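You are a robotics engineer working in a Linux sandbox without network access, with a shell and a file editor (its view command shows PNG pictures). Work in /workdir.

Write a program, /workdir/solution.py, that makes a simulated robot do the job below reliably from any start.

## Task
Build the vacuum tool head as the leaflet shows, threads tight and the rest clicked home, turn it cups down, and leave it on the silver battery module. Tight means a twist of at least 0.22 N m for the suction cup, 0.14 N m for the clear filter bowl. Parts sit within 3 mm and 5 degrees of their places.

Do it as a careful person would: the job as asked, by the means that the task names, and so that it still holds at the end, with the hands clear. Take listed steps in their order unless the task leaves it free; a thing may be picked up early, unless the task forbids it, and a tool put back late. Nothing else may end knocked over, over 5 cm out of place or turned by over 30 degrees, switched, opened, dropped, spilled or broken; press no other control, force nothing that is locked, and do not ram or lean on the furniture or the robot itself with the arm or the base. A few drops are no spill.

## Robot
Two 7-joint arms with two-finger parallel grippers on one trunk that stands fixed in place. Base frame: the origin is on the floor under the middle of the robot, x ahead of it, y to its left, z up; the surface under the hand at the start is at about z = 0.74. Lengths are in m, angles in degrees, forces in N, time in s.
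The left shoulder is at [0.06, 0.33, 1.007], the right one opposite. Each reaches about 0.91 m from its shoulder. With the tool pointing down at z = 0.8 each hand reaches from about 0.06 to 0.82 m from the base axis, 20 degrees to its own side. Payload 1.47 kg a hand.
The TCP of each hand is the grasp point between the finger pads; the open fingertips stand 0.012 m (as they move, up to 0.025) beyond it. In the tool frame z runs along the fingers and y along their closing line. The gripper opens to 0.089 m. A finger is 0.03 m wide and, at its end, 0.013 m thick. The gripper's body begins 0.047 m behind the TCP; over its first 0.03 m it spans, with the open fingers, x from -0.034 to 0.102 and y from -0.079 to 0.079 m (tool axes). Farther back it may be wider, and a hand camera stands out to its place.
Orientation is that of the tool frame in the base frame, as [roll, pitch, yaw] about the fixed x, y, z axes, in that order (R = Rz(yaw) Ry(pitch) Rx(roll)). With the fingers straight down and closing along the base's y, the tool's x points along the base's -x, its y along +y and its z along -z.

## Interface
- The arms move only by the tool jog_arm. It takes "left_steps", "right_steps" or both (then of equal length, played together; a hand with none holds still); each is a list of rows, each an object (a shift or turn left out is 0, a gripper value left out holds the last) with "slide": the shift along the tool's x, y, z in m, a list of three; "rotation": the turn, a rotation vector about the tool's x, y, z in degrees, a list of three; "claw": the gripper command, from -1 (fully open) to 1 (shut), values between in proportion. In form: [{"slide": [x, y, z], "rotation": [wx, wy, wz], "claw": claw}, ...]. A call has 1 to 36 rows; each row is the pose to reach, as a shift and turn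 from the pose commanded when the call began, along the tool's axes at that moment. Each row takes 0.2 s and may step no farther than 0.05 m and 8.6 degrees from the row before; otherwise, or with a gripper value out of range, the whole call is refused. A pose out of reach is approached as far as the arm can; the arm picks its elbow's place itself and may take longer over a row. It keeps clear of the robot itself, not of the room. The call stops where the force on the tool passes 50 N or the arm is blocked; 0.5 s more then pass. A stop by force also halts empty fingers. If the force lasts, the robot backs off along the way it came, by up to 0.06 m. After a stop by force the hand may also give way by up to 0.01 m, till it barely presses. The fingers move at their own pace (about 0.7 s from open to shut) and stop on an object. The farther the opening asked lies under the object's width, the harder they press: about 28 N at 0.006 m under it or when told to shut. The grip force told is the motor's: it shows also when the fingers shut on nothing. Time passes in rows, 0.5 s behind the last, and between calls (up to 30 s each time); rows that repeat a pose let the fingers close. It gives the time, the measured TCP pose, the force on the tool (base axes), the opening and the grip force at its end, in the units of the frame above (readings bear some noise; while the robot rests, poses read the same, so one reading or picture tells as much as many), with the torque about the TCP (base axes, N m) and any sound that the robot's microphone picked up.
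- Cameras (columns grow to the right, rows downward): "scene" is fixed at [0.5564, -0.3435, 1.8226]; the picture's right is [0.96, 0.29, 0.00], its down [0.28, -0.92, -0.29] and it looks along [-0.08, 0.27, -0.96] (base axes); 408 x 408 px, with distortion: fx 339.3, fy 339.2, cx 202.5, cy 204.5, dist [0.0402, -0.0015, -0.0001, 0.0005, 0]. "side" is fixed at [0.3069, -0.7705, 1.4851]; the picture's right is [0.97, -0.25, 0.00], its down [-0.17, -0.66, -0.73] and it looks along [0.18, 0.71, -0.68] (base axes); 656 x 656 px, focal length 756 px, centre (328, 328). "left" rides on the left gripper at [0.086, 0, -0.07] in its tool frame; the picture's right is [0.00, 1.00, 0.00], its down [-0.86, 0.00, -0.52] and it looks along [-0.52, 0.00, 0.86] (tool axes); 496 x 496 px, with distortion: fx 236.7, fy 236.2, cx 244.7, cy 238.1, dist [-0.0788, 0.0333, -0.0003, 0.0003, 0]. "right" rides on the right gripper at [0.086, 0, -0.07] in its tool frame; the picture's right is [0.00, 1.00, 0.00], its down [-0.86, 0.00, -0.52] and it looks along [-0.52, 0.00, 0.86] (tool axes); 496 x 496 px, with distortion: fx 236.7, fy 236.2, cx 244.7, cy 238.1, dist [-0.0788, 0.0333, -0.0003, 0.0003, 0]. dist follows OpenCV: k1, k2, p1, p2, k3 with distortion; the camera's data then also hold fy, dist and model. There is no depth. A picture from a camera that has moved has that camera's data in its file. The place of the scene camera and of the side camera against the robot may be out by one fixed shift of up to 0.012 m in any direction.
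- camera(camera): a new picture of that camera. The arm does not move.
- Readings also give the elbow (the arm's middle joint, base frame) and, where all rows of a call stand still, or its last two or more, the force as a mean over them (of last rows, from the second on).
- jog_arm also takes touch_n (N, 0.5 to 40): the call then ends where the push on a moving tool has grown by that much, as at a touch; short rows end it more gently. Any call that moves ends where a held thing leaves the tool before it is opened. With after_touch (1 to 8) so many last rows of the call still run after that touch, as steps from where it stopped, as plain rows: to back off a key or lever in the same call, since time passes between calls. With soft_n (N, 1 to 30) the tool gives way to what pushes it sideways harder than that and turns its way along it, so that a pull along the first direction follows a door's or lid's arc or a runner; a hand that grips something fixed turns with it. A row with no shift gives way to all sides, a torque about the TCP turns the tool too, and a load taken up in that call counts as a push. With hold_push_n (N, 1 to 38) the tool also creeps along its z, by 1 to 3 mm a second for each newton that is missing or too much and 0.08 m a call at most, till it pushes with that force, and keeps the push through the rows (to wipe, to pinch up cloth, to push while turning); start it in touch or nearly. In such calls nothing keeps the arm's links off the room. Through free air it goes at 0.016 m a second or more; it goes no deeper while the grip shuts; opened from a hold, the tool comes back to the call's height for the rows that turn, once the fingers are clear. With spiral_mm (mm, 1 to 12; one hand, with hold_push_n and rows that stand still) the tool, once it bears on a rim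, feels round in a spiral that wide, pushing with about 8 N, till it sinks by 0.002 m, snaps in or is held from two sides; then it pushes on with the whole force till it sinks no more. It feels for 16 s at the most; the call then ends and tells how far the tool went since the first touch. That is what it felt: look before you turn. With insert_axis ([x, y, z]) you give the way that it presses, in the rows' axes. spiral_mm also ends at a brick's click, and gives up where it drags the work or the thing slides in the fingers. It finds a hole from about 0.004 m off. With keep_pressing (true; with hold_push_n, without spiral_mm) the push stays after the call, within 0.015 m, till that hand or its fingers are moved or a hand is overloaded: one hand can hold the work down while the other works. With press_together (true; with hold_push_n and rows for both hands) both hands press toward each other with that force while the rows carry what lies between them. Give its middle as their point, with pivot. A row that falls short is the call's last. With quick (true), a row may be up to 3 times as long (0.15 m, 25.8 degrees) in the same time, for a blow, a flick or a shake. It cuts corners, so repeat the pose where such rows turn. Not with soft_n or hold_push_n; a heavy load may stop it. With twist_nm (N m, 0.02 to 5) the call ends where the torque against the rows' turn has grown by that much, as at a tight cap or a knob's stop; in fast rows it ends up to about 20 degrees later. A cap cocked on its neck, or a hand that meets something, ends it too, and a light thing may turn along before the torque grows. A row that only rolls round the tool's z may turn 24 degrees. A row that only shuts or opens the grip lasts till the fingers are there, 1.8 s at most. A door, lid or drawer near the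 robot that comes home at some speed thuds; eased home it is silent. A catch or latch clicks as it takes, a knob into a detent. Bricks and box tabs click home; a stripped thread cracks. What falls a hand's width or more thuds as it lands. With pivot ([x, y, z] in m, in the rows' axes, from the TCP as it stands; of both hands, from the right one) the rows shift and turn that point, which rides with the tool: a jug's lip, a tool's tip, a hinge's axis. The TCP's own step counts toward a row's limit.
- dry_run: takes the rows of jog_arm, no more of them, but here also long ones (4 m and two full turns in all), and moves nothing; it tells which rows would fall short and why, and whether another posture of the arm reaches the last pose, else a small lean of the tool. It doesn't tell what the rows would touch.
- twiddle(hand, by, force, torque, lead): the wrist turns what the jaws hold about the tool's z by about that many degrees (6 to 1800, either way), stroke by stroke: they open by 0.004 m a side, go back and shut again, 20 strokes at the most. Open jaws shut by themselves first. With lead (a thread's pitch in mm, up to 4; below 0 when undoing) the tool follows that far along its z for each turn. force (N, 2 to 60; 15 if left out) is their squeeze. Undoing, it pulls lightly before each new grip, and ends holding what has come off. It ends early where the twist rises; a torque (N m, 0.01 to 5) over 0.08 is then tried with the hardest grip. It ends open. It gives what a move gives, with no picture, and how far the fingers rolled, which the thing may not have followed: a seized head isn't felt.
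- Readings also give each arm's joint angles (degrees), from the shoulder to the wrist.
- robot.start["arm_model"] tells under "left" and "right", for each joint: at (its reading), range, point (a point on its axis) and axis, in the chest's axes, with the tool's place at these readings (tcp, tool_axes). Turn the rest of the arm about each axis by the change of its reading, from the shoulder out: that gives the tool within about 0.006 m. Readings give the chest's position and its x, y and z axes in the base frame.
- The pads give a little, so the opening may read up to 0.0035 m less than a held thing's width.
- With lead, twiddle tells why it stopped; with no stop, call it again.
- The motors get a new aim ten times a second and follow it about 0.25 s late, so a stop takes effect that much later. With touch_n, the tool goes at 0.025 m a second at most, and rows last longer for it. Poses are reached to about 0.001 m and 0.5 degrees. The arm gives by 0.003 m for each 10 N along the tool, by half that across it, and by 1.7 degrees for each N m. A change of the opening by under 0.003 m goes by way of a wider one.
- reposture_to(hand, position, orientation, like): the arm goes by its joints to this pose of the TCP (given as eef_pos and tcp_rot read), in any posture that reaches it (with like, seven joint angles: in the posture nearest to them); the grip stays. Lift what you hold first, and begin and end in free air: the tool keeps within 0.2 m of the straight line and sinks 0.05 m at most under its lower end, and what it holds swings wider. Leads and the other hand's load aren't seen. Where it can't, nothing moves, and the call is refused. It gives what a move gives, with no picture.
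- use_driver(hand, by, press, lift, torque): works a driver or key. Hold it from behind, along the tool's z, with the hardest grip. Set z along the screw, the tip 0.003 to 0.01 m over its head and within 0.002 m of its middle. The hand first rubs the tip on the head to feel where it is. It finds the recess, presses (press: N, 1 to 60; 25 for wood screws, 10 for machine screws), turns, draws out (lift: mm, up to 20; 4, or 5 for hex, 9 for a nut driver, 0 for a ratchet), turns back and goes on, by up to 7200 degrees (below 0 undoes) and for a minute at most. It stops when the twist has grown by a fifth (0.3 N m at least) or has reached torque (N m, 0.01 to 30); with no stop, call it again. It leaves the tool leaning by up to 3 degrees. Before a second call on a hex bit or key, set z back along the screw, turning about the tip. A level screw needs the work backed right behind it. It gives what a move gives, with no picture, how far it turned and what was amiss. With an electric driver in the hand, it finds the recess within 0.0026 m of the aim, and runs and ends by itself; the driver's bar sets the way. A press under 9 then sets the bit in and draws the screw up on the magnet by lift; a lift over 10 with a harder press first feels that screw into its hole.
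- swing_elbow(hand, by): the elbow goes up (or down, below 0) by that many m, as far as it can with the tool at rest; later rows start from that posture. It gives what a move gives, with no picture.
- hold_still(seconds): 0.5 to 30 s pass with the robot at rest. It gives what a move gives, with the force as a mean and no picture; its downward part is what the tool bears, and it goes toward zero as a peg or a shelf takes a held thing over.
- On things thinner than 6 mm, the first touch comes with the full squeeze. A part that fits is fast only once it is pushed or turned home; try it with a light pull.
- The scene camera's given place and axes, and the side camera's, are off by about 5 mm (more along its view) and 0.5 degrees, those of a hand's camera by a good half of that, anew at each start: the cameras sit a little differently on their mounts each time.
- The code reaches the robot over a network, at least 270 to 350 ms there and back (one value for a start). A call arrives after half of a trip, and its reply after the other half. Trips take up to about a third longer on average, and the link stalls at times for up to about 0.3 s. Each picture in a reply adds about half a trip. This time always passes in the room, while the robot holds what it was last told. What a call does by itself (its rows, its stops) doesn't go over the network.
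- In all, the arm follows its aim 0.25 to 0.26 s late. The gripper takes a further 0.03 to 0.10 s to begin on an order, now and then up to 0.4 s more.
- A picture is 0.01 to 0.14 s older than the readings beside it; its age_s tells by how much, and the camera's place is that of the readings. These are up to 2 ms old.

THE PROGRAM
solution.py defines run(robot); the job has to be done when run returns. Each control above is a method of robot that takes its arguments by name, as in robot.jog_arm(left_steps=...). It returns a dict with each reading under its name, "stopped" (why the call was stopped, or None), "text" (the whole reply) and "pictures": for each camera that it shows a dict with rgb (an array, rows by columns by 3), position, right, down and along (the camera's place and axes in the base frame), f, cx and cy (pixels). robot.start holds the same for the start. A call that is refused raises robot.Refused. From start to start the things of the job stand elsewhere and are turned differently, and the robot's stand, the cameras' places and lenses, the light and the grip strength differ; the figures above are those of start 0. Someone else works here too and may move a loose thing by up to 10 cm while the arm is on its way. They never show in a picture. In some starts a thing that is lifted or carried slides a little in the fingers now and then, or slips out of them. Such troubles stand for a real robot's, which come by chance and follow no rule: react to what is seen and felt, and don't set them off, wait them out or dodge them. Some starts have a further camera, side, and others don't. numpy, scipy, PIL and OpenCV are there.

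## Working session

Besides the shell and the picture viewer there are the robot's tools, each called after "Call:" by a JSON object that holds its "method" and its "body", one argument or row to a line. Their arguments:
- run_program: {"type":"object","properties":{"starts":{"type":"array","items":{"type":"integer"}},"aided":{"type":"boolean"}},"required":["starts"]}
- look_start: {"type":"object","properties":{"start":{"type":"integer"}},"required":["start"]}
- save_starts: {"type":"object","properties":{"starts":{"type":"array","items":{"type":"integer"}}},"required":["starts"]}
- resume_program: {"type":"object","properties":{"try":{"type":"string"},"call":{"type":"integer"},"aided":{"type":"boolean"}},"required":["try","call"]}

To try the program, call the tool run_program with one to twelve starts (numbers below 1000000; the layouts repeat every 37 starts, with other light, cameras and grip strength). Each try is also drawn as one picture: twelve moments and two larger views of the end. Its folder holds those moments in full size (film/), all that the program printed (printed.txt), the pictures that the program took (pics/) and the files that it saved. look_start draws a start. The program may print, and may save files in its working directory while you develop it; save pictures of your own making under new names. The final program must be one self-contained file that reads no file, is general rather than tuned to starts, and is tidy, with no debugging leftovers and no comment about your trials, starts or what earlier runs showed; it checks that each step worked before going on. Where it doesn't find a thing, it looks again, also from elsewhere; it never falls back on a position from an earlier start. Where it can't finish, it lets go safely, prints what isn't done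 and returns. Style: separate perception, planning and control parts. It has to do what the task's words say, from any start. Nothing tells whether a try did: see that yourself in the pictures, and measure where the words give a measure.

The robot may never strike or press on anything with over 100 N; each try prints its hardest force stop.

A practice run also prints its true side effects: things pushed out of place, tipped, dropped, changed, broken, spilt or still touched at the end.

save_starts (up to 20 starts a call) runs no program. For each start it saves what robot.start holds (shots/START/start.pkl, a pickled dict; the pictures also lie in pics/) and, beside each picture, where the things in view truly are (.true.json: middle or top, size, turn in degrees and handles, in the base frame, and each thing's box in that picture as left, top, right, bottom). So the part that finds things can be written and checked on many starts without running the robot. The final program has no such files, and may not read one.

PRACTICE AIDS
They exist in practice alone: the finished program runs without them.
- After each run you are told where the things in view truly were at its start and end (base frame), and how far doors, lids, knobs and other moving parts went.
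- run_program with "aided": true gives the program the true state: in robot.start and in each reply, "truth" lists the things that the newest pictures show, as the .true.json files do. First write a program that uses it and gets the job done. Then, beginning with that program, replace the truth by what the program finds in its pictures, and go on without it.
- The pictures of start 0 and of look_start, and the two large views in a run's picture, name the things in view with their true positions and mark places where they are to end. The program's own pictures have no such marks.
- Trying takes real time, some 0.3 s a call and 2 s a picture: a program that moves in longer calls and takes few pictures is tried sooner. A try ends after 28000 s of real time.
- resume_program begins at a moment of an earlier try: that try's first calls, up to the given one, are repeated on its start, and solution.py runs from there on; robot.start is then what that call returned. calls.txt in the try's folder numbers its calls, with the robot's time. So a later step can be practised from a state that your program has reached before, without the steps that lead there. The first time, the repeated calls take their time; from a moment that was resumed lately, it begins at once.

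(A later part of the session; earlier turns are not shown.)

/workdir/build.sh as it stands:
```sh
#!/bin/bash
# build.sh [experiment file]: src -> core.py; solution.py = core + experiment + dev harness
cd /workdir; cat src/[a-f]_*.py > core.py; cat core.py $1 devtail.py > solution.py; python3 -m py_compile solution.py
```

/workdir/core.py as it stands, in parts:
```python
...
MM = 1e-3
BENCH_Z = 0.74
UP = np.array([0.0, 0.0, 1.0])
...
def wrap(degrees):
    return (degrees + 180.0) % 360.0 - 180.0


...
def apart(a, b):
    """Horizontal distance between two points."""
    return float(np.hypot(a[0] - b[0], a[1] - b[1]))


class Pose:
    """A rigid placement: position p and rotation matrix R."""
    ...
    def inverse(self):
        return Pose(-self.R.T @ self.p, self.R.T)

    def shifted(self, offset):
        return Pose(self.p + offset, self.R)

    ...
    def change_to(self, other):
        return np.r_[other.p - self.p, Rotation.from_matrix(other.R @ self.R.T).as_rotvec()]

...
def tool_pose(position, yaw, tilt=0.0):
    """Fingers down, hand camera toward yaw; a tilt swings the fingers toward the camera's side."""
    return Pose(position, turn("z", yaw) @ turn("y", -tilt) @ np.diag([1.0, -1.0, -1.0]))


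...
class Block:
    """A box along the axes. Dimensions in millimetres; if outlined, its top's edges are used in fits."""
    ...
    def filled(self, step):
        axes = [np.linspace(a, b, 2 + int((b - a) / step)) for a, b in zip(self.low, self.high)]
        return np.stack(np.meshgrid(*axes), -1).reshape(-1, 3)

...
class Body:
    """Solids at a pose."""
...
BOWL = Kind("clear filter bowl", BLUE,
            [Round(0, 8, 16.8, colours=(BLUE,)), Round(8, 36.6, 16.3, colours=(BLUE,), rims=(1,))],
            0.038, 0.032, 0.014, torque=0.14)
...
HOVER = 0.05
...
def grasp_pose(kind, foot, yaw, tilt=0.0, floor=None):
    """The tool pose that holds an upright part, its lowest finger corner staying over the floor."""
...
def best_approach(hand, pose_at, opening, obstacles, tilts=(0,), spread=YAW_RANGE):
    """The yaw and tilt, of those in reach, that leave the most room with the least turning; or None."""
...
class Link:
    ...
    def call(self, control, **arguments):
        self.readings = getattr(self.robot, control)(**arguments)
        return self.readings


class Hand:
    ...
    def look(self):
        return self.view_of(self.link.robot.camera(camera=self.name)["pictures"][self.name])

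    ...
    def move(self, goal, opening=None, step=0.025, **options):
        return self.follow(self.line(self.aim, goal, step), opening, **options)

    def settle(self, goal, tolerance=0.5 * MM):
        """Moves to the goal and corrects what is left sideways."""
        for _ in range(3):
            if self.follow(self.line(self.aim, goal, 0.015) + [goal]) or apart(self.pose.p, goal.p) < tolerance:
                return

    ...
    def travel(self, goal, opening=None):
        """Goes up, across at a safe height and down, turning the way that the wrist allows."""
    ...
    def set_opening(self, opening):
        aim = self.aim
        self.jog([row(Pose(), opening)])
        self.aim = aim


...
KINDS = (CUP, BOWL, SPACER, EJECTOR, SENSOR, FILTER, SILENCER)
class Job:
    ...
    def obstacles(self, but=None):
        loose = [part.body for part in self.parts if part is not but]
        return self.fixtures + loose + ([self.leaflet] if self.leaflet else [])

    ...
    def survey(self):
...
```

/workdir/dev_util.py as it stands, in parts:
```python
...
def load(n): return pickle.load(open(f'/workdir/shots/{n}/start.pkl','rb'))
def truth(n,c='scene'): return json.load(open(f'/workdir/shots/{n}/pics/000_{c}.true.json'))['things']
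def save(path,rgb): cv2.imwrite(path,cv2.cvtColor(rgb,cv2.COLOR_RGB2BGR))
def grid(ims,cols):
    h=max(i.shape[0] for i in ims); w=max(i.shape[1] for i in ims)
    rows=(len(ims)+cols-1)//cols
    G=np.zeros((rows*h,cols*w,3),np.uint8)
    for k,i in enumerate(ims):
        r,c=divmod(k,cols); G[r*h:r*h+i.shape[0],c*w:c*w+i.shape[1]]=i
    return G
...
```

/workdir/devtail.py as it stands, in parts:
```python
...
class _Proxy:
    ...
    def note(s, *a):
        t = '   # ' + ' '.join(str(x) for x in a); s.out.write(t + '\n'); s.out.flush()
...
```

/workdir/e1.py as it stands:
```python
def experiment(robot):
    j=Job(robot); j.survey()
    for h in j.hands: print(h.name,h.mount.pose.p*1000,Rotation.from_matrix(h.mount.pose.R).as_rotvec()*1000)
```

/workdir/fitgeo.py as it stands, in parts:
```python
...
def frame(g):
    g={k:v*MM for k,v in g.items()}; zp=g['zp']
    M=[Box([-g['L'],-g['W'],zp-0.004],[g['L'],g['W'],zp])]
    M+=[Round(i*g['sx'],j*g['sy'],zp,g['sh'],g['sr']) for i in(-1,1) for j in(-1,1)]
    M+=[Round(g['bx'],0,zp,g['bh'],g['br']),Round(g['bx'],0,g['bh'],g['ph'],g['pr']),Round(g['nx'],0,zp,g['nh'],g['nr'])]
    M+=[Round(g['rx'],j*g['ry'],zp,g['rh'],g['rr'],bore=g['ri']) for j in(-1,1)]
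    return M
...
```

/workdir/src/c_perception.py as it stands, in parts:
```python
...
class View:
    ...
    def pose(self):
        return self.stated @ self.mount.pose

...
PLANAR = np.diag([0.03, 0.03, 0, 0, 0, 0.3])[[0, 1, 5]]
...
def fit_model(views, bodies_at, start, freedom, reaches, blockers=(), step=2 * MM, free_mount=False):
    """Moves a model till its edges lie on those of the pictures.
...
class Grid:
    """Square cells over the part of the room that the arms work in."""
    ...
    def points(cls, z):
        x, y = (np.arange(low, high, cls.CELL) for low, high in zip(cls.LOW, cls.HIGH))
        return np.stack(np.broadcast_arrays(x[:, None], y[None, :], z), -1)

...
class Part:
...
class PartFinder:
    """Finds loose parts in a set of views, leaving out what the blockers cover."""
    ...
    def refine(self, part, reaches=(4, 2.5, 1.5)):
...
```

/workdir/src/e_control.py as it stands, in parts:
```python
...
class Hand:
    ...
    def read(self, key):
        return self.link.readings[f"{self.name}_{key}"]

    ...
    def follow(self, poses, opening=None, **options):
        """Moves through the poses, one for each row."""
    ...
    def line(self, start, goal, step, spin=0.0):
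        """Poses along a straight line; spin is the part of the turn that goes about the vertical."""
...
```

```bash
cd /workdir && cat src/d_planning.py src/e_control.py src/f_job.py; cat dev_util.py
```

```text
# ======================================================================================
# Planning
# ======================================================================================

ARM_LENGTH, WRIST_LENGTH, WRIST_OFFSET = 0.649, 0.247, 0.076
YAW_RANGE = 140         # how far the camera may turn from pointing away from the shoulder
TRAVEL_Z = BENCH_Z + 0.18
HOVER = 0.05


def spare_reach(shoulder, pose):
    """How much farther the arm could stretch at this tool pose."""
    axis, outward = pose.R[:, 2], pose.p - shoulder
    wrist = pose.p - WRIST_LENGTH * axis - WRIST_OFFSET * unit(outward - axis * (outward @ axis))
    return ARM_LENGTH - float(np.linalg.norm(wrist - shoulder))


def in_reach(shoulder, pose, spare=0.012):
    """Whether the arm reaches the pose and the travelling height over it."""
    above = pose.shifted(UP * max(TRAVEL_Z - pose.p[2], 0))
    return min(spare_reach(shoulder, pose), spare_reach(shoulder, above)) > spare


def clearance(tool, opening, obstacles):
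    """The least distance between the hand at this pose and the obstacles."""
    solids = gripper_solids(opening)
    points = tool(np.concatenate([solid.filled(0.007 if index < 4 else 0.012) for index, solid in enumerate(solids)]))
    near = [body for body in obstacles if len(body.solids) > 4 or apart(body.pose.p, tool.p) < 0.4]
    return min([body.distance(points).min() for body in near], default=1.0)


def grasp_pose(kind, foot, yaw, tilt=0.0, floor=None):
    """The tool pose that holds an upright part, its lowest finger corner staying over the floor."""
    inset = 0.008
    cos, sin = np.cos(np.radians(tilt)), abs(np.sin(np.radians(tilt)))
    lowest = (foot[2] if floor is None else floor) + 0.004
    height = max(foot[2] + kind.grip + inset * cos, lowest + inset * cos + FINGER_HALF_WIDTH * sin)
    pads = tool_pose((foot[0], foot[1], height), yaw, tilt)
    return pads.shifted(-pads.R[:, 2] * (fingertip(kind.width) - inset))


@dataclass
class Approach:
    """A way for a hand to get at a place."""
    hand: object
    yaw: float
    tilt: float
    room: float     # clearance
    cost: float


def best_approach(hand, pose_at, opening, obstacles, tilts=(0,), spread=YAW_RANGE):
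    """The yaw and tilt, of those in reach, that leave the most room with the least turning; or None."""
    outward = heading(pose_at(0, 0).p - hand.shoulder)
    best = None
    for tilt in tilts:
        for swing in sorted(np.arange(-spread, spread + 1, 10), key=abs):
            effort = abs(swing) / 400 + abs(tilt) / 40
            pose = pose_at(outward + swing, tilt)
            if (best is None or effort < best.cost) and in_reach(hand.shoulder, pose):
                room = clearance(pose, opening, obstacles)
                cost = effort + 1.5 * max(1 - room / 0.014, 0) ** 2 + 10 * (room < 0.001)
                if best is None or cost < best.cost:
                    best = Approach(hand, outward + swing, tilt, room, cost)
    return best


# ======================================================================================
# Control
# ======================================================================================

class Link:
    """The robot's controls, with the latest readings."""

    def __init__(self, robot):
        self.robot, self.readings = robot, robot.start

    def call(self, control, **arguments):
        self.readings = getattr(self.robot, control)(**arguments)
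        return self.readings


class Hand:
    """One arm with its gripper and camera."""

    def __init__(self, link, name):
        self.link, self.name = link, name
        self.side = 1 if name == "left" else -1
        start = link.robot.start
        self.shoulder = np.array(start["chest position"]) + start["arm_model"][name]["point"][0]
        self.mount = Mount()
        self.balance = BENCH_RGB
        self.aim = self.pose    # estimate of the commanded pose, which rows are counted from

    # ---------------------------------------------------------------- readings

    def read(self, key):
        return self.link.readings[f"{self.name}_{key}"]

    @property
    def pose(self):
        return Pose(self.read("eef_pos"), turn("xyz", self.read("tcp_rot")))

    @property
    def opening(self):
        return self.read("opening")

    @property
    def force(self):
        return np.array(self.link.readings.get(f"{self.name}_mean force", self.read("wrist_force")))

    def view_of(self, picture):
        balance = bench_colour(picture["rgb"])
        self.balance = self.balance if balance is None else balance
        return View(picture, self.mount, self.balance, self.opening)

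    def look(self):
        return self.view_of(self.link.robot.camera(camera=self.name)["pictures"][self.name])

    # ---------------------------------------------------------------- moving

    def jog(self, rows, **options):
        """Plays rows and tells why they were stopped, if they were."""
        stopped = self.link.call("jog_arm", **{f"{self.name}_steps": rows}, **options)["stopped"]
        self.aim = self.pose
        return stopped

    def follow(self, poses, opening=None, **options):
        """Moves through the poses, one for each row."""
        while poses:
            now, poses = poses[:20], poses[20:]
            back = self.aim.inverse()
            rows = [row(back @ pose, opening) for pose in now]
            stopped = self.jog(rows, **options)
            if stopped:
                return stopped
            error = now[-1].change_to(self.pose)
            if np.linalg.norm(error[:3]) < 2 * MM and np.linalg.norm(error[3:]) < 0.02:
                self.aim = now[-1].varied(0.4 * error)
        return None

    def line(self, start, goal, step, spin=0.0):
        """Poses along a straight line; spin is the part of the turn that goes about the vertical."""
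        change = Pose(start.p, turn("z", spin) @ start.R).change_to(goal)
        count = int(max(np.linalg.norm(change[:3]) / step, (abs(spin) + np.degrees(np.linalg.norm(change[3:]))) / 8)) + 1
        poses = []
        for share in np.arange(1, count + 1) / count:
            pose = Pose(start.p, turn("z", spin) @ start.R).varied(share * change)
            poses.append(Pose(pose.p, turn("z", (share - 1) * spin) @ pose.R))
        return poses

    def move(self, goal, opening=None, step=0.025, **options):
        return self.follow(self.line(self.aim, goal, step), opening, **options)

    def settle(self, goal, tolerance=0.5 * MM):
        """Moves to the goal and corrects what is left sideways."""
        for _ in range(3):
            if self.follow(self.line(self.aim, goal, 0.015) + [goal]) or apart(self.pose.p, goal.p) < tolerance:
                return

    def swing_of(self, pose):
        """How far the camera is turned from pointing away from the shoulder."""
        return wrap(heading(pose.R[:, 1]) + 90 - heading(pose.p - self.shoulder))

    def travel(self, goal, opening=None):
        """Goes up, across at a safe height and down, turning the way that the wrist allows."""
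        start = self.aim
        up, over = (pose.shifted(UP * max(TRAVEL_Z - pose.p[2], 0)) for pose in (start, goal))
        spin = (self.swing_of(over) - self.swing_of(up)
                + wrap(heading(over.p - self.shoulder) - heading(up.p - self.shoulder)))
        rise = self.line(start, up, 0.03) * (up.p[2] > start.p[2])
        sink = self.line(over, goal, 0.02) * (over.p[2] > goal.p[2])
        stopped = self.follow(rise + self.line(up, over, 0.035, spin) + sink[:0], opening)
        stopped = stopped or (sink and self.follow(sink))
        if not stopped and np.linalg.norm(self.pose.p - goal.p) > 0.004:
            stopped = self.move(goal)
        return not stopped and np.linalg.norm(self.pose.p - goal.p) < 0.004

    def reposture(self, goal, like=None):
        """Goes by the joints, in free air; by default into the posture with the elbow up."""
        like = like or [-self.side * heading(goal.p - self.shoulder), 0, 0, 110, 0, 70, 0]
        self.link.call("reposture_to", hand=self.name, position=goal.p.tolist(), like=[float(x) for x in like],
                       orientation=Rotation.from_matrix(goal.R).as_euler("xyz", degrees=True).tolist())
        self.aim = self.pose

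    @property
    def parking(self):
        return tool_pose((0.33, self.side * 0.48, BENCH_Z + 0.31), self.side * 30)

    def set_opening(self, opening):
        aim = self.aim
        self.jog([row(Pose(), opening)])
        self.aim = aim


def row(step, opening=None):
    """A jog_arm row for a step in the tool's frame."""
    fields = {"slide": step.p.tolist(), "rotation": Rotation.from_matrix(step.R).as_rotvec(degrees=True).tolist()}
    if opening is not None:
        fields["claw"] = float(np.clip(1 - opening / 0.0447, -1, 1))
    return fields


# ======================================================================================
# The job
# ======================================================================================

KINDS = (CUP, BOWL, SPACER, EJECTOR, SENSOR, FILTER, SILENCER)


class Job:
    def __init__(self, robot):
        self.link = Link(robot)
        self.left, self.right = self.hands = Hand(self.link, "left"), Hand(self.link, "right")
        self.seats, self.filled = leaflet_steps(), []
        self.frame = self.module = self.leaflet = self.bench = None
        self.parts = []

    def assembly_at(self, pose):
        return [Body(FRAME, pose)] + [Body(seat.kind.solids, pose @ seat.pose) for seat in self.filled]

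    @property
    def fixtures(self):
        return self.assembly_at(self.frame) + [Body(MODULE, self.module)]

    def obstacles(self, but=None):
        loose = [part.body for part in self.parts if part is not but]
        return self.fixtures + loose + ([self.leaflet] if self.leaflet else [])

    def wide_views(self, hand):
        places = [(0.47, 0.33), (0.66, 0.26), (0.55, 0.07)] if hand is self.left else [(0.47, -0.33), (0.6, -0.1)]
        views = []
        for x, y in places:
            place = np.array([x, y, BENCH_Z + 0.31])
            hand.travel(tool_pose(place, heading(place - hand.shoulder), 25))
            views.append(hand.look())
        return views

    def calibration_views(self, hand):
        views = []
        outward = heading(self.frame.p - hand.shoulder)
        for swing, tilt in ((-85, 0), (0, 25), (85, 0)):
            pose = tool_pose(self.frame.p + UP * 0.17, outward + swing, tilt)
            pose = pose.shifted(-turn("z", outward + swing)[:, 0] * 0.025)
            while not in_reach(hand.shoulder, pose, 0.025):
                pose = pose.shifted(-turn("z", outward)[:, 0] * 0.01)
            hand.travel(pose)
            views.append(hand.look())
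        return views

    def survey(self):
        start = self.link.robot.start["pictures"]
        views = {hand: [hand.view_of(start[hand.name])] if hand.name in start else [] for hand in self.hands}
        for hand in self.hands:
            hand.reposture(hand.parking)
        for hand in (self.right, self.left):
            views[hand] += self.wide_views(hand)
            self.frame = self.frame or search_frame(views[hand], self.assembly_at)
            close = self.calibration_views(hand)
            fit = calibrate(close + views[hand][-1:], self.assembly_at, self.frame)
            self.frame = fit.pose
            if hand is self.right:
                hand.travel(hand.parking)
        wide = views[self.left] + views[self.right]
        self.module = search_module(wide)
        self.bench = bare_bench(wide)
        self.leaflet = search_leaflet(wide, self.bench, self.fixtures)
        finder = PartFinder(wide, self.fixtures)
        self.parts = distinct([part for kind in KINDS for part in finder.find(kind)])


def run(robot):
    Job(robot).survey()
import pickle, json, numpy as np, cv2
def load(n): return pickle.load(open(f'/workdir/shots/{n}/start.pkl','rb'))
def truth(n,c='scene'): return json.load(open(f'/workdir/shots/{n}/pics/000_{c}.true.json'))['things']
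def save(path,rgb): cv2.imwrite(path,cv2.cvtColor(rgb,cv2.COLOR_RGB2BGR))
def grid(ims,cols):
    h=max(i.shape[0] for i in ims); w=max(i.shape[1] for i in ims)
    rows=(len(ims)+cols-1)//cols
    G=np.zeros((rows*h,cols*w,3),np.uint8)
    for k,i in enumerate(ims):
        r,c=divmod(k,cols); G[r*h:r*h+i.shape[0],c*w:c*w+i.shape[1]]=i
    return G
def Kd(p):
    K=np.array([[p['f'],0,p['cx']],[0,p.get('fy',p['f']),p['cy']],[0,0,1.]]); return K,np.array(p.get('dist',[0]*5),float)
def Rc(p): return np.array([p['right'],p['down'],p['along']],float)
def ray(p,uv):
    K,d=Kd(p); n=cv2.undistortPoints(np.array(uv,float).reshape(-1,1,2),K,d).reshape(-1,2)
    r=np.c_[n,np.ones(len(n))]@Rc(p); return r/np.linalg.norm(r,axis=1,keepdims=True)
def onz(p,uv,z):
    r=ray(p,uv); o=np.array(p['position']); return o+r*((z-o[2])/r[:,2])[:,None]
def proj(p,X):
    K,d=Kd(p); Xc=(np.array(X,float).reshape(-1,3)-p['position'])@Rc(p).T
    return cv2.projectPoints(Xc,np.zeros(3),np.zeros(3),K,d)[0].reshape(-1,2)
def tri(obs):
    A=np.zeros((3,3));b=np.zeros(3)
    for p,uv in obs:
        r=ray(p,uv)[0]; M=np.eye(3)-np.outer(r,r); A+=M; b+=M@np.array(p['position'])
    return np.linalg.solve(A,b)
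def pk(f):
    r=pickle.load(open(f,'rb')); return list(r['pictures'].values())[0]
def crop_at(p,X,half=0.03,n=240):
    """virtual upright pinhole view centred on X"""
    o=np.array(p['position']); a=np.array(X)-o; d=np.linalg.norm(a); a/=d
    r=np.cross(a,[0,0,1.]); r/=np.linalg.norm(r); dn=np.cross(a,r)
    g=(np.arange(n)-n/2+.5)*2*half/n
    P=np.array(X)+g[None,:,None]*r+g[:,None,None]*dn
    uv=proj(p,P.reshape(-1,3)).reshape(n,n,2).astype(np.float32)
    return cv2.remap(p['rgb'],uv[...,0],uv[...,1],cv2.INTER_CUBIC)
def gam(im,g=0.7): return (255*(im/255.)**g).astype(np.uint8)
```

```bash
cd /workdir && python3 - <<'E'
s=open('src/e_control.py').read()
s=s.replace("""        rise = self.line(start, up, 0.03) * (up.p[2] > start.p[2])
        sink = self.line(over, goal, 0.02) * (over.p[2] > goal.p[2])
        stopped = self.follow(rise + self.line(up, over, 0.035, spin) + sink[:0], opening)
        stopped = stopped or (sink and self.follow(sink))
""","""        rise = self.line(start, up, 0.03) if up.p[2] > start.p[2] else []
        sink = self.line(over, goal, 0.02) if over.p[2] > goal.p[2] else []
        stopped = self.follow(rise + self.line(up, over, 0.035, spin), opening) or self.follow(sink)
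""")
open('src/e_control.py','w').write(s)
E
./build.sh e1.py
```

```text
(no output)
```

Call:
{"method": "run_program", "body": {
  "starts": [0],
  "aided": true
}}

```text
start 0: the program ran to its end; ended at 63 s after 31 calls; force stops 0; side effects: none; picture: runs/010_start0/film.png
truly, at the start (base frame, m): silver battery module top [0.56, -0.35, 0.837], turned -90.0 degrees; tool head frame middle [0.49, -0.02, 0.778], turned -90.0 degrees; red spacer middle [0.631, 0.162, 0.76], turned -143.0 degrees; red spacer middle [0.498, 0.241, 0.76], turned -104.0 degrees; red spacer middle [0.475, 0.125, 0.76], turned 179.0 degrees; red spacer middle [0.678, -0.097, 0.76], turned -131.0 degrees; white filter middle [0.623, -0.053, 0.752], turned 139.0 degrees; suction cup middle [0.437, 0.267, 0.758], turned -175.0 degrees; suction cup middle [0.579, 0.222, 0.758], turned -112.0 degrees; suction cup middle [0.67, 0.036, 0.758], turned -37.0 degrees; suction cup middle [0.469, 0.354, 0.758], turned -162.0 degrees; clear filter bowl middle [0.401, 0.088, 0.759], turned -24.0 degrees; yellow ejector middle [0.574, 0.307, 0.757], turned -49.0 degrees; black silencer middle [0.586, -0.153, 0.752], turned -110.0 degrees; orange tipped sensor middle [0.615, 0.114, 0.758], turned -66.0 degrees; orange tipped sensor middle [0.399, -0.004, 0.758], turned 128.0 degrees
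truly, at the end (base frame, m): silver battery module top [0.56, -0.35, 0.837], turned -90.0 degrees; tool head frame middle [0.49, -0.02, 0.778], turned -90.0 degrees; red spacer middle [0.631, 0.162, 0.76], turned -143.0 degrees; red spacer middle [0.498, 0.241, 0.76], turned -104.0 degrees; red spacer middle [0.475, 0.125, 0.76], turned 179.0 degrees; red spacer middle [0.678, -0.097, 0.76], turned -131.0 degrees; white filter middle [0.623, -0.053, 0.752], turned 139.0 degrees; suction cup middle [0.437, 0.267, 0.758], turned -175.0 degrees; suction cup middle [0.579, 0.222, 0.758], turned -112.0 degrees; suction cup middle [0.67, 0.036, 0.758], turned -37.0 degrees; suction cup middle [0.469, 0.354, 0.758], turned -162.0 degrees; clear filter bowl middle [0.401, 0.088, 0.759], turned -24.0 degrees; yellow ejector middle [0.574, 0.307, 0.757], turned -49.0 degrees; black silencer middle [0.586, -0.153, 0.752], turned -110.0 degrees; orange tipped sensor middle [0.615, 0.114, 0.758], turned -66.0 degrees; orange tipped sensor middle [0.399, -0.004, 0.758], turned 128.0 degrees
left [ 1.13  1.52 -7.53] [-0.43  2.95  3.43]
right [ 0.63 -0.24 -1.33] [-2.4   2.92 -4.75]
cpu 11
```

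View /workdir/start0/pics/000_side.png

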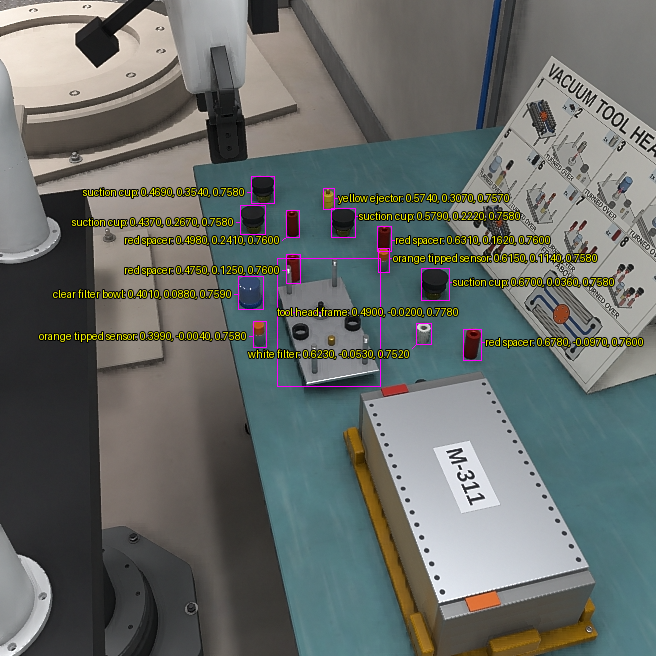

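```bash
cd /workdir && cat > e1.py <<'E'
def truth_of(robot):
    return {t['name']: t for t in []}
def report(j, robot):
    T=robot.start['truth']
    for h in j.hands: print(h.name,h.mount.pose.p*1000,Rotation.from_matrix(h.mount.pose.R).as_rotvec()*1000)
    print('frame',j.frame.p*1000,j.frame.yaw,'module',j.module and (j.module.p*1000,j.module.yaw),'leaflet',j.leaflet and (j.leaflet.pose.p*1000,j.leaflet.pose.yaw,j.leaflet.solids[0].high))
    for p in j.parts: print(p.kind.name,p.middle*1000,'%.2f'%p.score)
def experiment(robot):
    j=Job(robot); j.survey()
E
cat runs/010_start0/trace.txt | cut -c1-200; python3 - <<'E'
import pickle
L=pickle.load(open('/workdir/runs/010_start0/log.pkl','rb'))
print(L[0][2]['truth'][:3])
print([ (n,list(r.get('pictures',{}))) for n,k,r in L])
E
ls -la runs/010_start0 runs/010_start0/pics
```

```text
1 l reposture_to experiment>survey>reposture  t=4 p[ 330.   479.9 1050. ] r[179.9, 0.0, 30.1] F[-0.2  0.   1.1] T[0.01, 0.01, 0.0] o88.9 g0 
2 r reposture_to experiment>survey>reposture  t=8 p[ 329.8 -479.9 1050.3] r[180.0, 0.0, -30.0] F[ 0.3  0.3 -0.2] T[-0.02, 0.02, -0.01] o88.7 g0 
3 r jog_arm survey>wide_views>travel  t=10 p[ 469.9 -328.4 1049.6] r[179.7, -24.8, 0.0] F[0.6 0.3 0.3] T[-0.04, -0.02, 0.03] o88.7 g0 
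4 r camera survey>wide_views>look 
5 r jog_arm survey>wide_views>travel  t=13 p[ 599.  -100.3 1050.6] r[180.0, -24.9, 23.0] F[ 0.1 -0.6  0.1] T[-0.05, -0.03, -0.01] o88.7 g0 
6 r camera survey>wide_views>look 
7 r jog_arm survey>calibration_views>travel  t=19 p[475.1  -0.4 920.5] r[179.9, -0.2, -49.1] F[ 0.7 -0.1  0.2] T[0.01, 0.01, -0.02] o88.7 g0 
8 r jog_arm survey>calibration_views>travel  t=20 p[475.2  -0.5 910.2] r[-179.8, 0.3, -49.0] F[1.1 0.7 0.4] T[0.0, 0.01, -0.02] o88.7 g0 
9 r camera survey>calibration_views>look 
10 r jog_arm survey>calibration_views>travel  t=24 p[471.4 -33.8 919.4] r[-179.9, -25.3, 36.0] F[ 0.4 -0.3  0.3] T[0.01, 0.02, -0.04] o88.7 g0 
11 r jog_arm survey>calibration_views>travel  t=25 p[471.  -33.3 910.6] r[-179.9, -25.3, 35.8] F[-0.4  0.6  0.4] T[-0.04, 0.02, -0.01] o88.7 g0 
12 r camera survey>calibration_views>look 
13 r jog_arm survey>calibration_views>travel  t=30 p[504.8 -40.3 919.7] r[-179.8, 0.1, 120.5] F[-0.6 -0.3 -0.7] T[-0.01, 0.0, 0.01] o88.7 g0 
14 r jog_arm survey>calibration_views>travel  t=30 p[503.5 -40.2 910. ] r[-179.7, 0.0, 120.9] F[ 0.4 -0.3 -0.6] T[0.0, 0.01, 0.02] o88.7 g0 
15 r camera survey>calibration_views>look 
16 r jog_arm experiment>survey>travel  t=36 p[ 327.9 -480.8 1049.7] r[-179.7, -0.3, -30.1] F[ 0.4 -1.3 -0.2] T[0.03, 0.01, -0.01] o88.7 g0 
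17 l jog_arm survey>wide_views>travel  t=38 p[ 470.2  330.3 1050.6] r[-179.9, -24.7, -0.1] F[-0.2 -0.7  0.9] T[0.01, 0.02, -0.04] o88.9 g0 
18 l camera survey>wide_views>look 
19 l jog_arm survey>wide_views>travel  t=42 p[ 658.3  260.8 1049.7] r[-179.8, -25.3, -7.0] F[ 0.8 -0.7  0.4] T[0.0, 0.0, -0.02] o88.9 g0 
20 l camera survey>wide_views>look 
21 l jog_arm survey>wide_views>travel  t=45 p[ 549.1   69.2 1048.8] r[-180.0, -24.9, -28.0] F[ 0.1 -1.5 -0.6] T[0.04, 0.02, 0.0] o88.9 g0 
22 l camera survey>wide_views>look 
23 l jog_arm survey>calibration_views>travel  t=50 p[504.1  -0.3 920.3] r[179.9, 0.2, -124.0] F[-0.2 -0.8  0.6] T[0.02, -0.03, -0.01] o88.9 g0 
24 l jog_arm survey>calibration_views>travel  t=51 p[503.3  -0.5 910.5] r[179.9, 0.2, -124.1] F[ 0.   0.3 -0.1] T[0.0, -0.03, -0.01] o88.9 g0 
25 l camera survey>calibration_views>look 
26 l jog_arm survey>calibration_views>travel  t=55 p[471.2  -4.9 921. ] r[179.5, -25.3, -39.1] F[ 0.4 -0.2  1. ] T[-0.01, 0.0, -0.02] o88.9 g0 
27 l jog_arm survey>calibration_views>travel  t=56 p[470.1  -4.7 909.3] r[179.9, -24.9, -39.4] F[0.3 0.1 0.4] T[-0.01, -0.02, 0.01] o88.9 g0 
28 l camera survey>calibration_views>look 
29 l jog_arm survey>calibration_views>travel  t=61 p[471.8 -37.9 919.7] r[-179.8, -0.2, 45.9] F[-0.6  0.6 -1.1] T[0.0, 0.02, -0.02] o88.9 g0 
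30 l jog_arm survey>calibration_views>travel  t=62 p[472.1 -38.1 909.8] r[179.7, 0.0, 45.8] F[-0.6 -0.4  0.4] T[-0.02, -0.02, -0.03] o88.9 g0 
31 l camera survey>calibration_views>look 
[{'name': 'silver battery module', 'top': [0.56, -0.35, 0.837], 'size': [0.25, 0.15], 'yaw': -90.0}, {'name': 'tool head frame', 'centre': [0.49, -0.02, 0.778], 'size': [0.2, 0.098, 0.076], 'yaw': -90.0, 'tilt': 0, 'foot_top_z': [0.74, 0.816]}, {'name': 'red spacer', 'centre': [0.631, 0.162, 0.76], 'size': [0.02, 0.019, 0.04], 'yaw': -143.0, 'tilt': 0, 'foot_top_z': [0.74, 0.78]}]
[('start', ['scene', 'right', 'left', 'side']), ('reposture_to', []), ('reposture_to', []), ('jog_arm', []), ('camera', ['right']), ('jog_arm', []), ('camera', ['right']), ('jog_arm', []), ('jog_arm', []), ('camera', ['right']), ('jog_arm', []), ('jog_arm', []), ('camera', ['right']), ('jog_arm', []), ('jog_arm', []), ('camera', ['right']), ('jog_arm', []), ('jog_arm', []), ('camera', ['left']), ('jog_arm', []), ('camera', ['left']), ('jog_arm', []), ('camera', ['left']), ('jog_arm', []), ('jog_arm', []), ('camera', ['left']), ('jog_arm', []), ('jog_arm', []), ('camera', ['left']), ('jog_arm', []), ('jog_arm', []), ('camera', ['left'])]
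runs/010_start0:
total 12408
drwxr-xr-x  4 agent agent     4096 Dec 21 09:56 .
drwxr-xr-x 12 agent agent     4096 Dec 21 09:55 ..
-rw-r--r--  1 agent agent      545 Jan  1  1970 calls.txt
drwxr-xr-x  2 agent agent     4096 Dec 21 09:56 film
-rw-r--r--  1 agent agent  1102773 Jan  1  1970 film.png
-rw-r--r--  1 agent agent 11518793 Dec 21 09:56 log.pkl
drwxr-xr-x  2 agent agent     4096 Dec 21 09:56 pics
-rw-r--r--  1 agent agent       98 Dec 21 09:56 printed.txt
-rw-r--r--  1 agent agent    46867 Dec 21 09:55 solution.py
-rw-r--r--  1 agent agent     3263 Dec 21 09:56 trace.txt

runs/010_start0/pics:
total 4516
drwxr-xr-x 2 agent agent   4096 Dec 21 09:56 .
drwxr-xr-x 4 agent agent   4096 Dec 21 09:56 ..
-rw-r--r-- 1 agent agent    274 Jan  1  1970 000_left.json
-rw-r--r-- 1 agent agent 280052 Jan  1  1970 000_left.png
-rw-r--r-- 1 agent agent    273 Jan  1  1970 000_right.json
-rw-r--r-- 1 agent agent 282225 Jan  1  1970 000_right.png
-rw-r--r-- 1 agent agent    277 Jan  1  1970 000_scene.json
-rw-r--r-- 1 agent agent 220497 Jan  1  1970 000_scene.png
-rw-r--r-- 1 agent agent    197 Jan  1  1970 000_side.json
-rw-r--r-- 1 agent agent 568820 Jan  1  1970 000_side.png
-rw-r--r-- 1 agent agent    276 Jan  1  1970 005_right.json
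-rw-r--r-- 1 agent agent 275957 Jan  1  1970 005_right.png
-rw-r--r-- 1 agent agent    280 Jan  1  1970 008_right.json
-rw-r--r-- 1 agent agent 306686 Jan  1  1970 008_right.png
-rw-r--r-- 1 agent agent    281 Jan  1  1970 012_right.json
-rw-r--r-- 1 agent agent 284856 Jan  1  1970 012_right.png
-rw-r--r-- 1 agent agent    281 Jan  1  1970 016_right.json
-rw-r--r-- 1 agent agent 291387 Jan  1  1970 016_right.png
-rw-r--r-- 1 agent agent    279 Jan  1  1970 020_right.json
-rw-r--r-- 1 agent agent 290186 Jan  1  1970 020_right.png
-rw-r--r-- 1 agent agent    273 Jan  1  1970 024_left.json
-rw-r--r-- 1 agent agent 272868 Jan  1  1970 024_left.png
-rw-r--r-- 1 agent agent    280 Jan  1  1970 027_left.json
-rw-r--r-- 1 agent agent 289534 Jan  1  1970 027_left.png
-rw-r--r-- 1 agent agent    276 Jan  1  1970 029_left.json
-rw-r--r-- 1 agent agent 302928 Jan  1  1970 029_left.png
-rw-r--r-- 1 agent agent    278 Jan  1  1970 033_left.json
-rw-r--r-- 1 agent agent 292329 Jan  1  1970 033_left.png
-rw-r--r-- 1 agent agent    281 Jan  1  1970 037_left.json
-rw-r--r-- 1 agent agent 288628 Jan  1  1970 037_left.png
-rw-r--r-- 1 agent agent    278 Jan  1  1970 041_left.json
-rw-r--r-- 1 agent agent 285730 Jan  1  1970 041_left.png
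```

```bash
cd /workdir && cat > replay.py <<'E'
import pickle, numpy as np, glob
np.set_printoptions(precision=1, suppress=True, linewidth=200)
class Replay:
    class Refused(Exception): pass
    def __init__(s, folder):
        s.log=pickle.load(open(folder+'/log.pkl','rb')); s.start=s.log[0][2]; s.i=0
    def __getattr__(s,name):
        def f(**kw):
            s.i+=1
            assert s.log[s.i][0]==name,(s.i,name,s.log[s.i][0])
            return s.log[s.i][2]
        return f
def run_dir(n): return glob.glob('/workdir/runs/%03d_*'%n)[0]
E
cat > t_rep.py <<'E'
import sys,time
from core import *
from replay import *
from dev_util import truth, save, grid
for n in sys.argv[1:]:
    d=run_dir(int(n)); r=Replay(d); st=int(d.split('start')[-1]); t0=time.process_time()
    j=Job(r); j.survey()
    T=truth(st%37)
    print('==',d,'cpu %.1f'%(time.process_time()-t0))
    fr=[t for t in T if 'frame' in t['name']][0]; mo=[t for t in T if 'module' in t['name']][0]
    print('frame err',(j.frame.p-fr['centre'])[:2]*1000,wrap(j.frame.yaw-fr['yaw']),'module',j.module and ((j.module.p-mo['top'])[:2]*1000,j.module.yaw-mo['yaw']),'leaflet',j.leaflet and (j.leaflet.pose.p*1000,j.leaflet.pose.yaw,j.leaflet.solids[0].high))
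    left=[t for t in T if t is not fr and t is not mo]
    for p in j.parts:
        m=[t for t in left if t['name']==p.kind.name and apart(t['centre'],p.middle)<0.01]
        if m: left.remove(m[0]); print('  ',p.kind.name,(p.middle-m[0]['centre'])[:2]*1000,'%.2f'%p.score)
        else: print('   FALSE',p.kind.name,p.middle*1000,'%.2f'%p.score)
    for t in left: print('   MISSED',t['name'],t['centre'])
E
python3 t_rep.py 10
python3 - <<'E'
import pickle
from dev_util import *
L=pickle.load(open('/workdir/runs/010_start0/log.pkl','rb'))
ims=[list(r['pictures'].values())[0]['rgb'] for n,k,r in L if n=='camera']
save('v/a.png',cv2.resize(grid(ims,4),None,fx=.8,fy=.8,interpolation=cv2.INTER_AREA))
E
```

```text
== /workdir/runs/010_start0 cpu 9.5
frame err [-0.9  0.2] 0.1232767115752722 module (array([-1.2,  0.3]), 180.1010098897919) leaflet (array([780. ,   7.5, 740. ]), 6.000000000000001, array([0.1, 0.2, 0.3]))
   yellow ejector [-1.3 -0. ] 1.00
   suction cup [-1.6  0.2] 0.97
   black silencer [ 0.1 -0.2] 0.97
   suction cup [-0.3  0.3] 0.97
   suction cup [-2.  0.] 0.96
   suction cup [-1.1  0.8] 0.96
   clear filter bowl [-0.8 -0.8] 0.96
   red spacer [-0.5 -0.1] 0.86
   orange tipped sensor [-0.5  0.4] 0.86
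   orange tipped sensor [-0.6 -0. ] 0.84
   white filter [0.1 0.5] 0.83
   red spacer [-1.   0.1] 0.83
   red spacer [-1.7  0.2] 0.82
   red spacer [-0.8  1. ] 0.79
```

View /workdir/v/a.png

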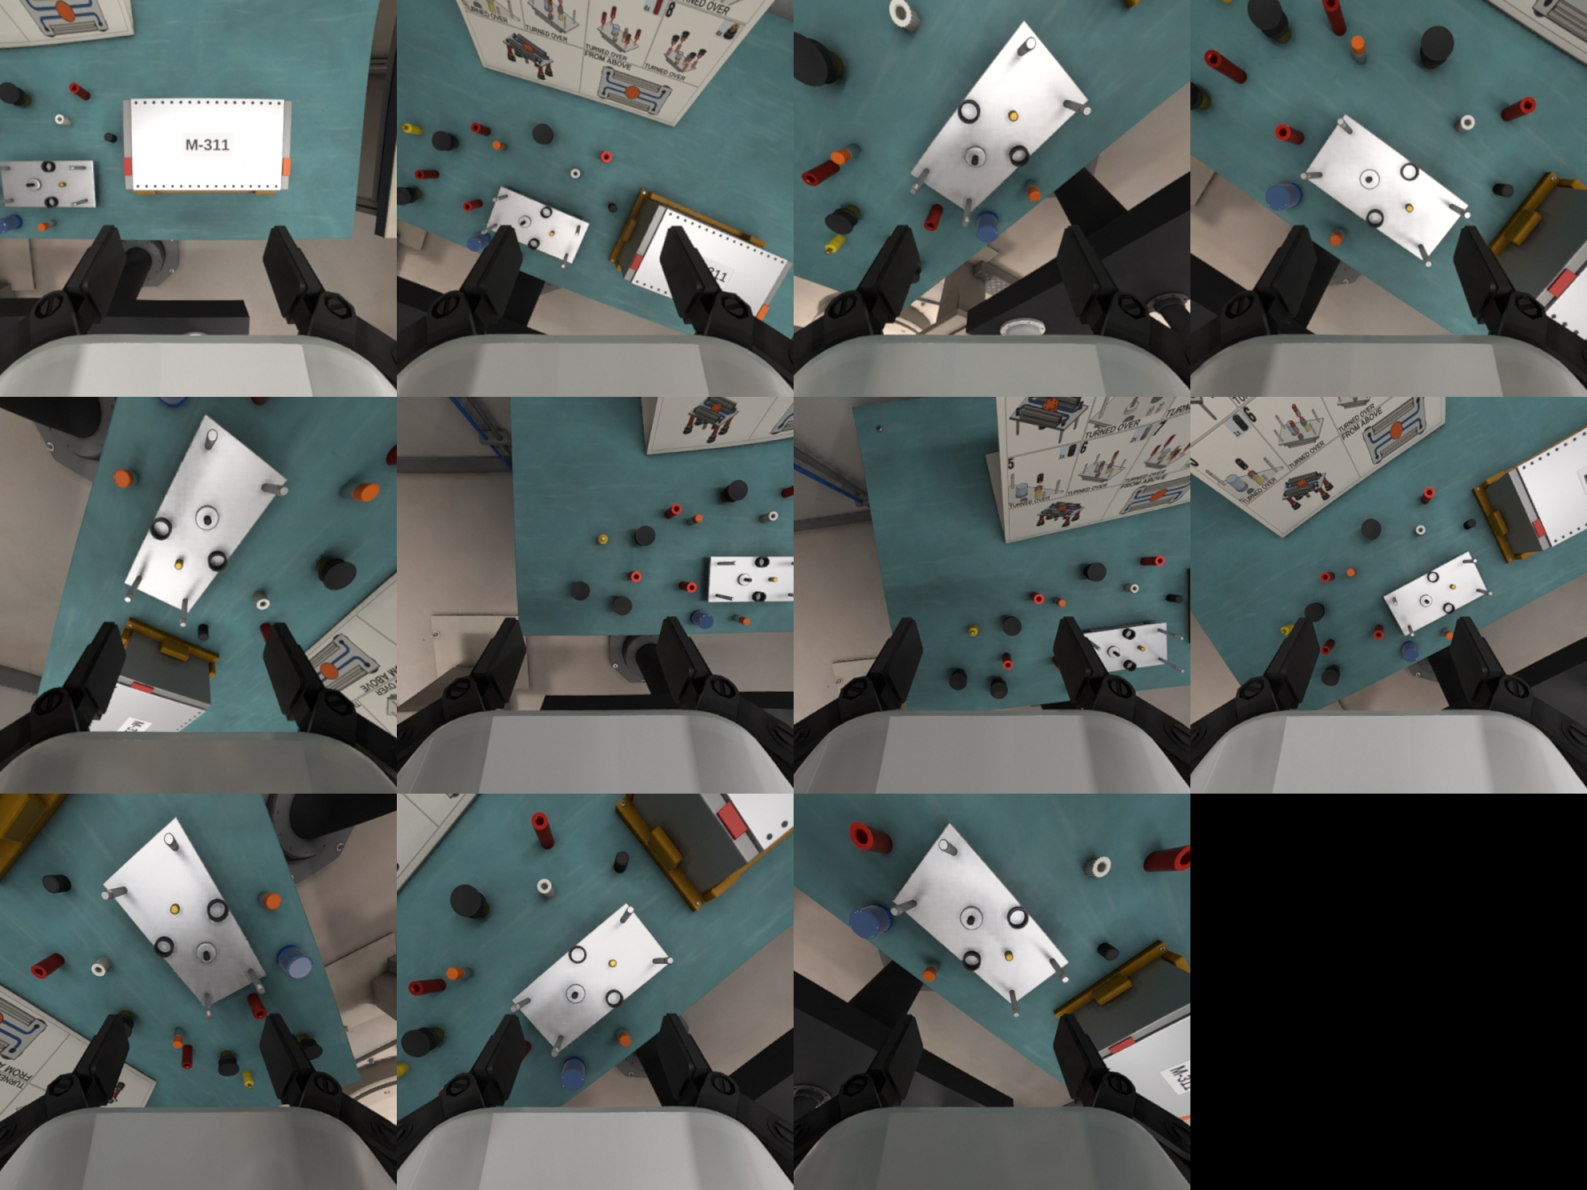

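```bash
cd /workdir && cat >> devtail.py <<'E'
def snapshot(j):
    import base64
    st=dict(m=[(h.mount.pose.p.tolist(),h.mount.pose.R.tolist(),np.array(h.balance).tolist()) for h in j.hands],frame=(j.frame.p.tolist(),j.frame.R.tolist()),module=(j.module.p.tolist(),j.module.R.tolist()),
        leaflet=j.leaflet and (j.leaflet.pose.p.tolist(),j.leaflet.pose.R.tolist(),j.leaflet.solids[0].high.tolist()),
        parts=[(KINDS.index(p.kind),p.pose.p.tolist(),p.pose.R.tolist()) for p in j.parts],filled=[j.seats.index(s) for s in j.filled])
    open('snap_%d.txt'%j.link.robot.n,'w').write(repr(st))
def restore(j,st):
    for h,(p,R,b) in zip(j.hands,st['m']): h.mount.pose=Pose(p,R); h.balance=np.array(b)
    j.frame=Pose(*st['frame']); j.module=Pose(*st['module'])
    if st['leaflet']:
        p,R,hi=st['leaflet']; hi=np.array(hi)/MM; j.leaflet=Body([Block((0,-hi[1],0),hi)],Pose(p,R))
    j.parts=[Part(KINDS[k],Pose(p,R)) for k,p,R in st['parts']]; j.filled=[j.seats[i] for i in st['filled']]
    j.bench=np.ones(Grid.points(0).shape[:2],bool)
E
cat > e2.py <<'E'
def pick(j, kind, seat, hands=None):
    best=None
    for hand in hands or j.hands:
        for part in j.parts:
            if part.kind is not kind: continue
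            a=best_approach(hand, lambda yaw,tilt: grasp_pose(kind,part.pose.p,yaw,tilt), kind.width+0.016, j.obstacles(part))
            if a and (best is None or a.cost+0.5*(hand is not j.active)<best[0]): best=(a.cost+0.5*(hand is not j.active),a,part)
    _,a,part=best; hand=a.hand
    if hand is not j.active: j.active.travel(j.active.parking); j.active=hand
    note('PICK',kind.name,hand.name,part.pose.p,'room',a.room,'yaw',a.yaw)
    hand.travel(grasp_pose(kind,part.pose.p,a.yaw).shifted(UP*HOVER),kind.width+0.016)
    seen=PartFinder([hand.look()],j.obstacles(part)[:0]).refine(part,(6,4,2.5,1.5))
    note('seen',(seen.pose.p-part.pose.p)*1000,seen.score)
    g=grasp_pose(kind,seen.pose.p,a.yaw)
    hand.follow(hand.line(hand.aim,g.shifted(UP*0.03),0.015)+hand.line(g.shifted(UP*0.03),g,0.01),touch_n=5)
    hand.set_opening(0)
    held=hand.pose.inverse()@seen.pose
    note('held',held.p*1000)
    held.p[1]=0
    j.parts.remove(part)
    return hand,held
def over(j,hand,held,seat):
    kind=seat.kind
    def at(yaw,tilt,z=seat.home):
        foot=j.frame(np.array([*seat.at,z])*MM); t=tool_pose(foot,yaw); return t.shifted(-t.R@held.p)
    a=best_approach(hand,at,kind.width+0.012,j.obstacles())
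    note('SEAT room',a.room,'yaw',a.yaw)
    hand.travel(at(a.yaw,0,max(seat.mouth+15,60)))
    v=hand.look(); mine=Body(kind.solids,v.tool@held)
    f=fit_model([v],j.assembly_at,j.frame,PLANAR,(6,4,2.5,1.5),[mine]+[p.body for p in j.parts])
    note('frame moved',j.frame.change_to(f.pose)*1000,f.support,f.count); j.frame=f.pose
    free=np.c_[np.eye(3)*0.002,np.zeros((3,3))]
    g=fit_model([v],lambda pose:[Body(kind.solids,pose)],mine.pose,free,(4,2.5,1.5,1.5),step=1*MM)
    note('in hand',((v.tool.inverse()@g.pose).p-held.p)*1000,g.support,g.count)
    hand.settle(at(a.yaw,0,seat.mouth+4))
    return lambda z: at(a.yaw,0,z)
def foot(hand,held): return (hand.pose(held.p)[2]-BENCH_Z)*1000
def experiment(robot):
    j=Job(robot); j.survey(); j.active=j.left; snapshot(j)
    for seat in j.seats[:2]:
        hand,held=pick(j,seat.kind,seat)
        at=over(j,hand,held,seat)
        hand.move(at(seat.home-4),step=0.003,touch_n=4)
        note('foot',foot(hand,held)); hand.look()
        if seat.kind is BOWL:
            snapshot(j)
            hand.link.call('twiddle',hand=hand.name,by=720,force=15,torque=0.05,lead=2); hand.aim=hand.pose
            note('foot',foot(hand,held)); hand.look()
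        hand.set_opening(seat.kind.width+0.014); j.filled.append(seat)
        hand.move(hand.aim.shifted(UP*0.05)); hand.look()
    snapshot(j)
E
./build.sh e2.py
```

```text
(no output)
```

Call:
{"method": "run_program", "body": {
  "starts": [0],
  "aided": true
}}

```text
start 0: the program ran to its end; ended at 170 s after 61 calls; force stops 0; side effects: none; picture: runs/011_start0/film.png
truly, at the start (base frame, m): silver battery module top [0.56, -0.35, 0.837], turned -90.0 degrees; tool head frame middle [0.49, -0.02, 0.778], turned -90.0 degrees; red spacer middle [0.631, 0.162, 0.76], turned -143.0 degrees; red spacer middle [0.498, 0.241, 0.76], turned -104.0 degrees; red spacer middle [0.475, 0.125, 0.76], turned 179.0 degrees; red spacer middle [0.678, -0.097, 0.76], turned -131.0 degrees; white filter middle [0.623, -0.053, 0.752], turned 139.0 degrees; suction cup middle [0.437, 0.267, 0.758], turned -175.0 degrees; suction cup middle [0.579, 0.222, 0.758], turned -112.0 degrees; suction cup middle [0.67, 0.036, 0.758], turned -37.0 degrees; suction cup middle [0.469, 0.354, 0.758], turned -162.0 degrees; clear filter bowl middle [0.401, 0.088, 0.759], turned -24.0 degrees; yellow ejector middle [0.574, 0.307, 0.757], turned -49.0 degrees; black silencer middle [0.586, -0.153, 0.752], turned -110.0 degrees; orange tipped sensor middle [0.615, 0.114, 0.758], turned -66.0 degrees; orange tipped sensor middle [0.399, -0.004, 0.758], turned 128.0 degrees
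truly, at the end (base frame, m): silver battery module top [0.56, -0.35, 0.837], turned -90.0 degrees; tool head frame middle [0.486, -0.018, 0.778], turned -102.0 degrees; red spacer middle [0.631, 0.162, 0.76], turned -143.0 degrees; red spacer middle [0.498, 0.241, 0.76], turned -104.0 degrees; red spacer middle [0.475, 0.125, 0.76], turned 179.0 degrees; red spacer middle [0.678, -0.097, 0.76], turned -131.0 degrees; white filter middle [0.492, 0.007, 0.786], turned 119.0 degrees; suction cup middle [0.437, 0.267, 0.758], turned -175.0 degrees; suction cup middle [0.579, 0.222, 0.758], turned -112.0 degrees; suction cup middle [0.67, 0.036, 0.758], turned -37.0 degrees; suction cup middle [0.469, 0.354, 0.758], turned -162.0 degrees; clear filter bowl middle [0.492, 0.008, 0.788], turned 39.0 degrees; yellow ejector middle [0.574, 0.307, 0.757], turned -49.0 degrees; black silencer middle [0.586, -0.153, 0.752], turned -110.0 degrees; orange tipped sensor middle [0.615, 0.114, 0.758], turned -66.0 degrees; orange tipped sensor middle [0.399, -0.004, 0.758], turned 128.0 degrees
cpu 12
```

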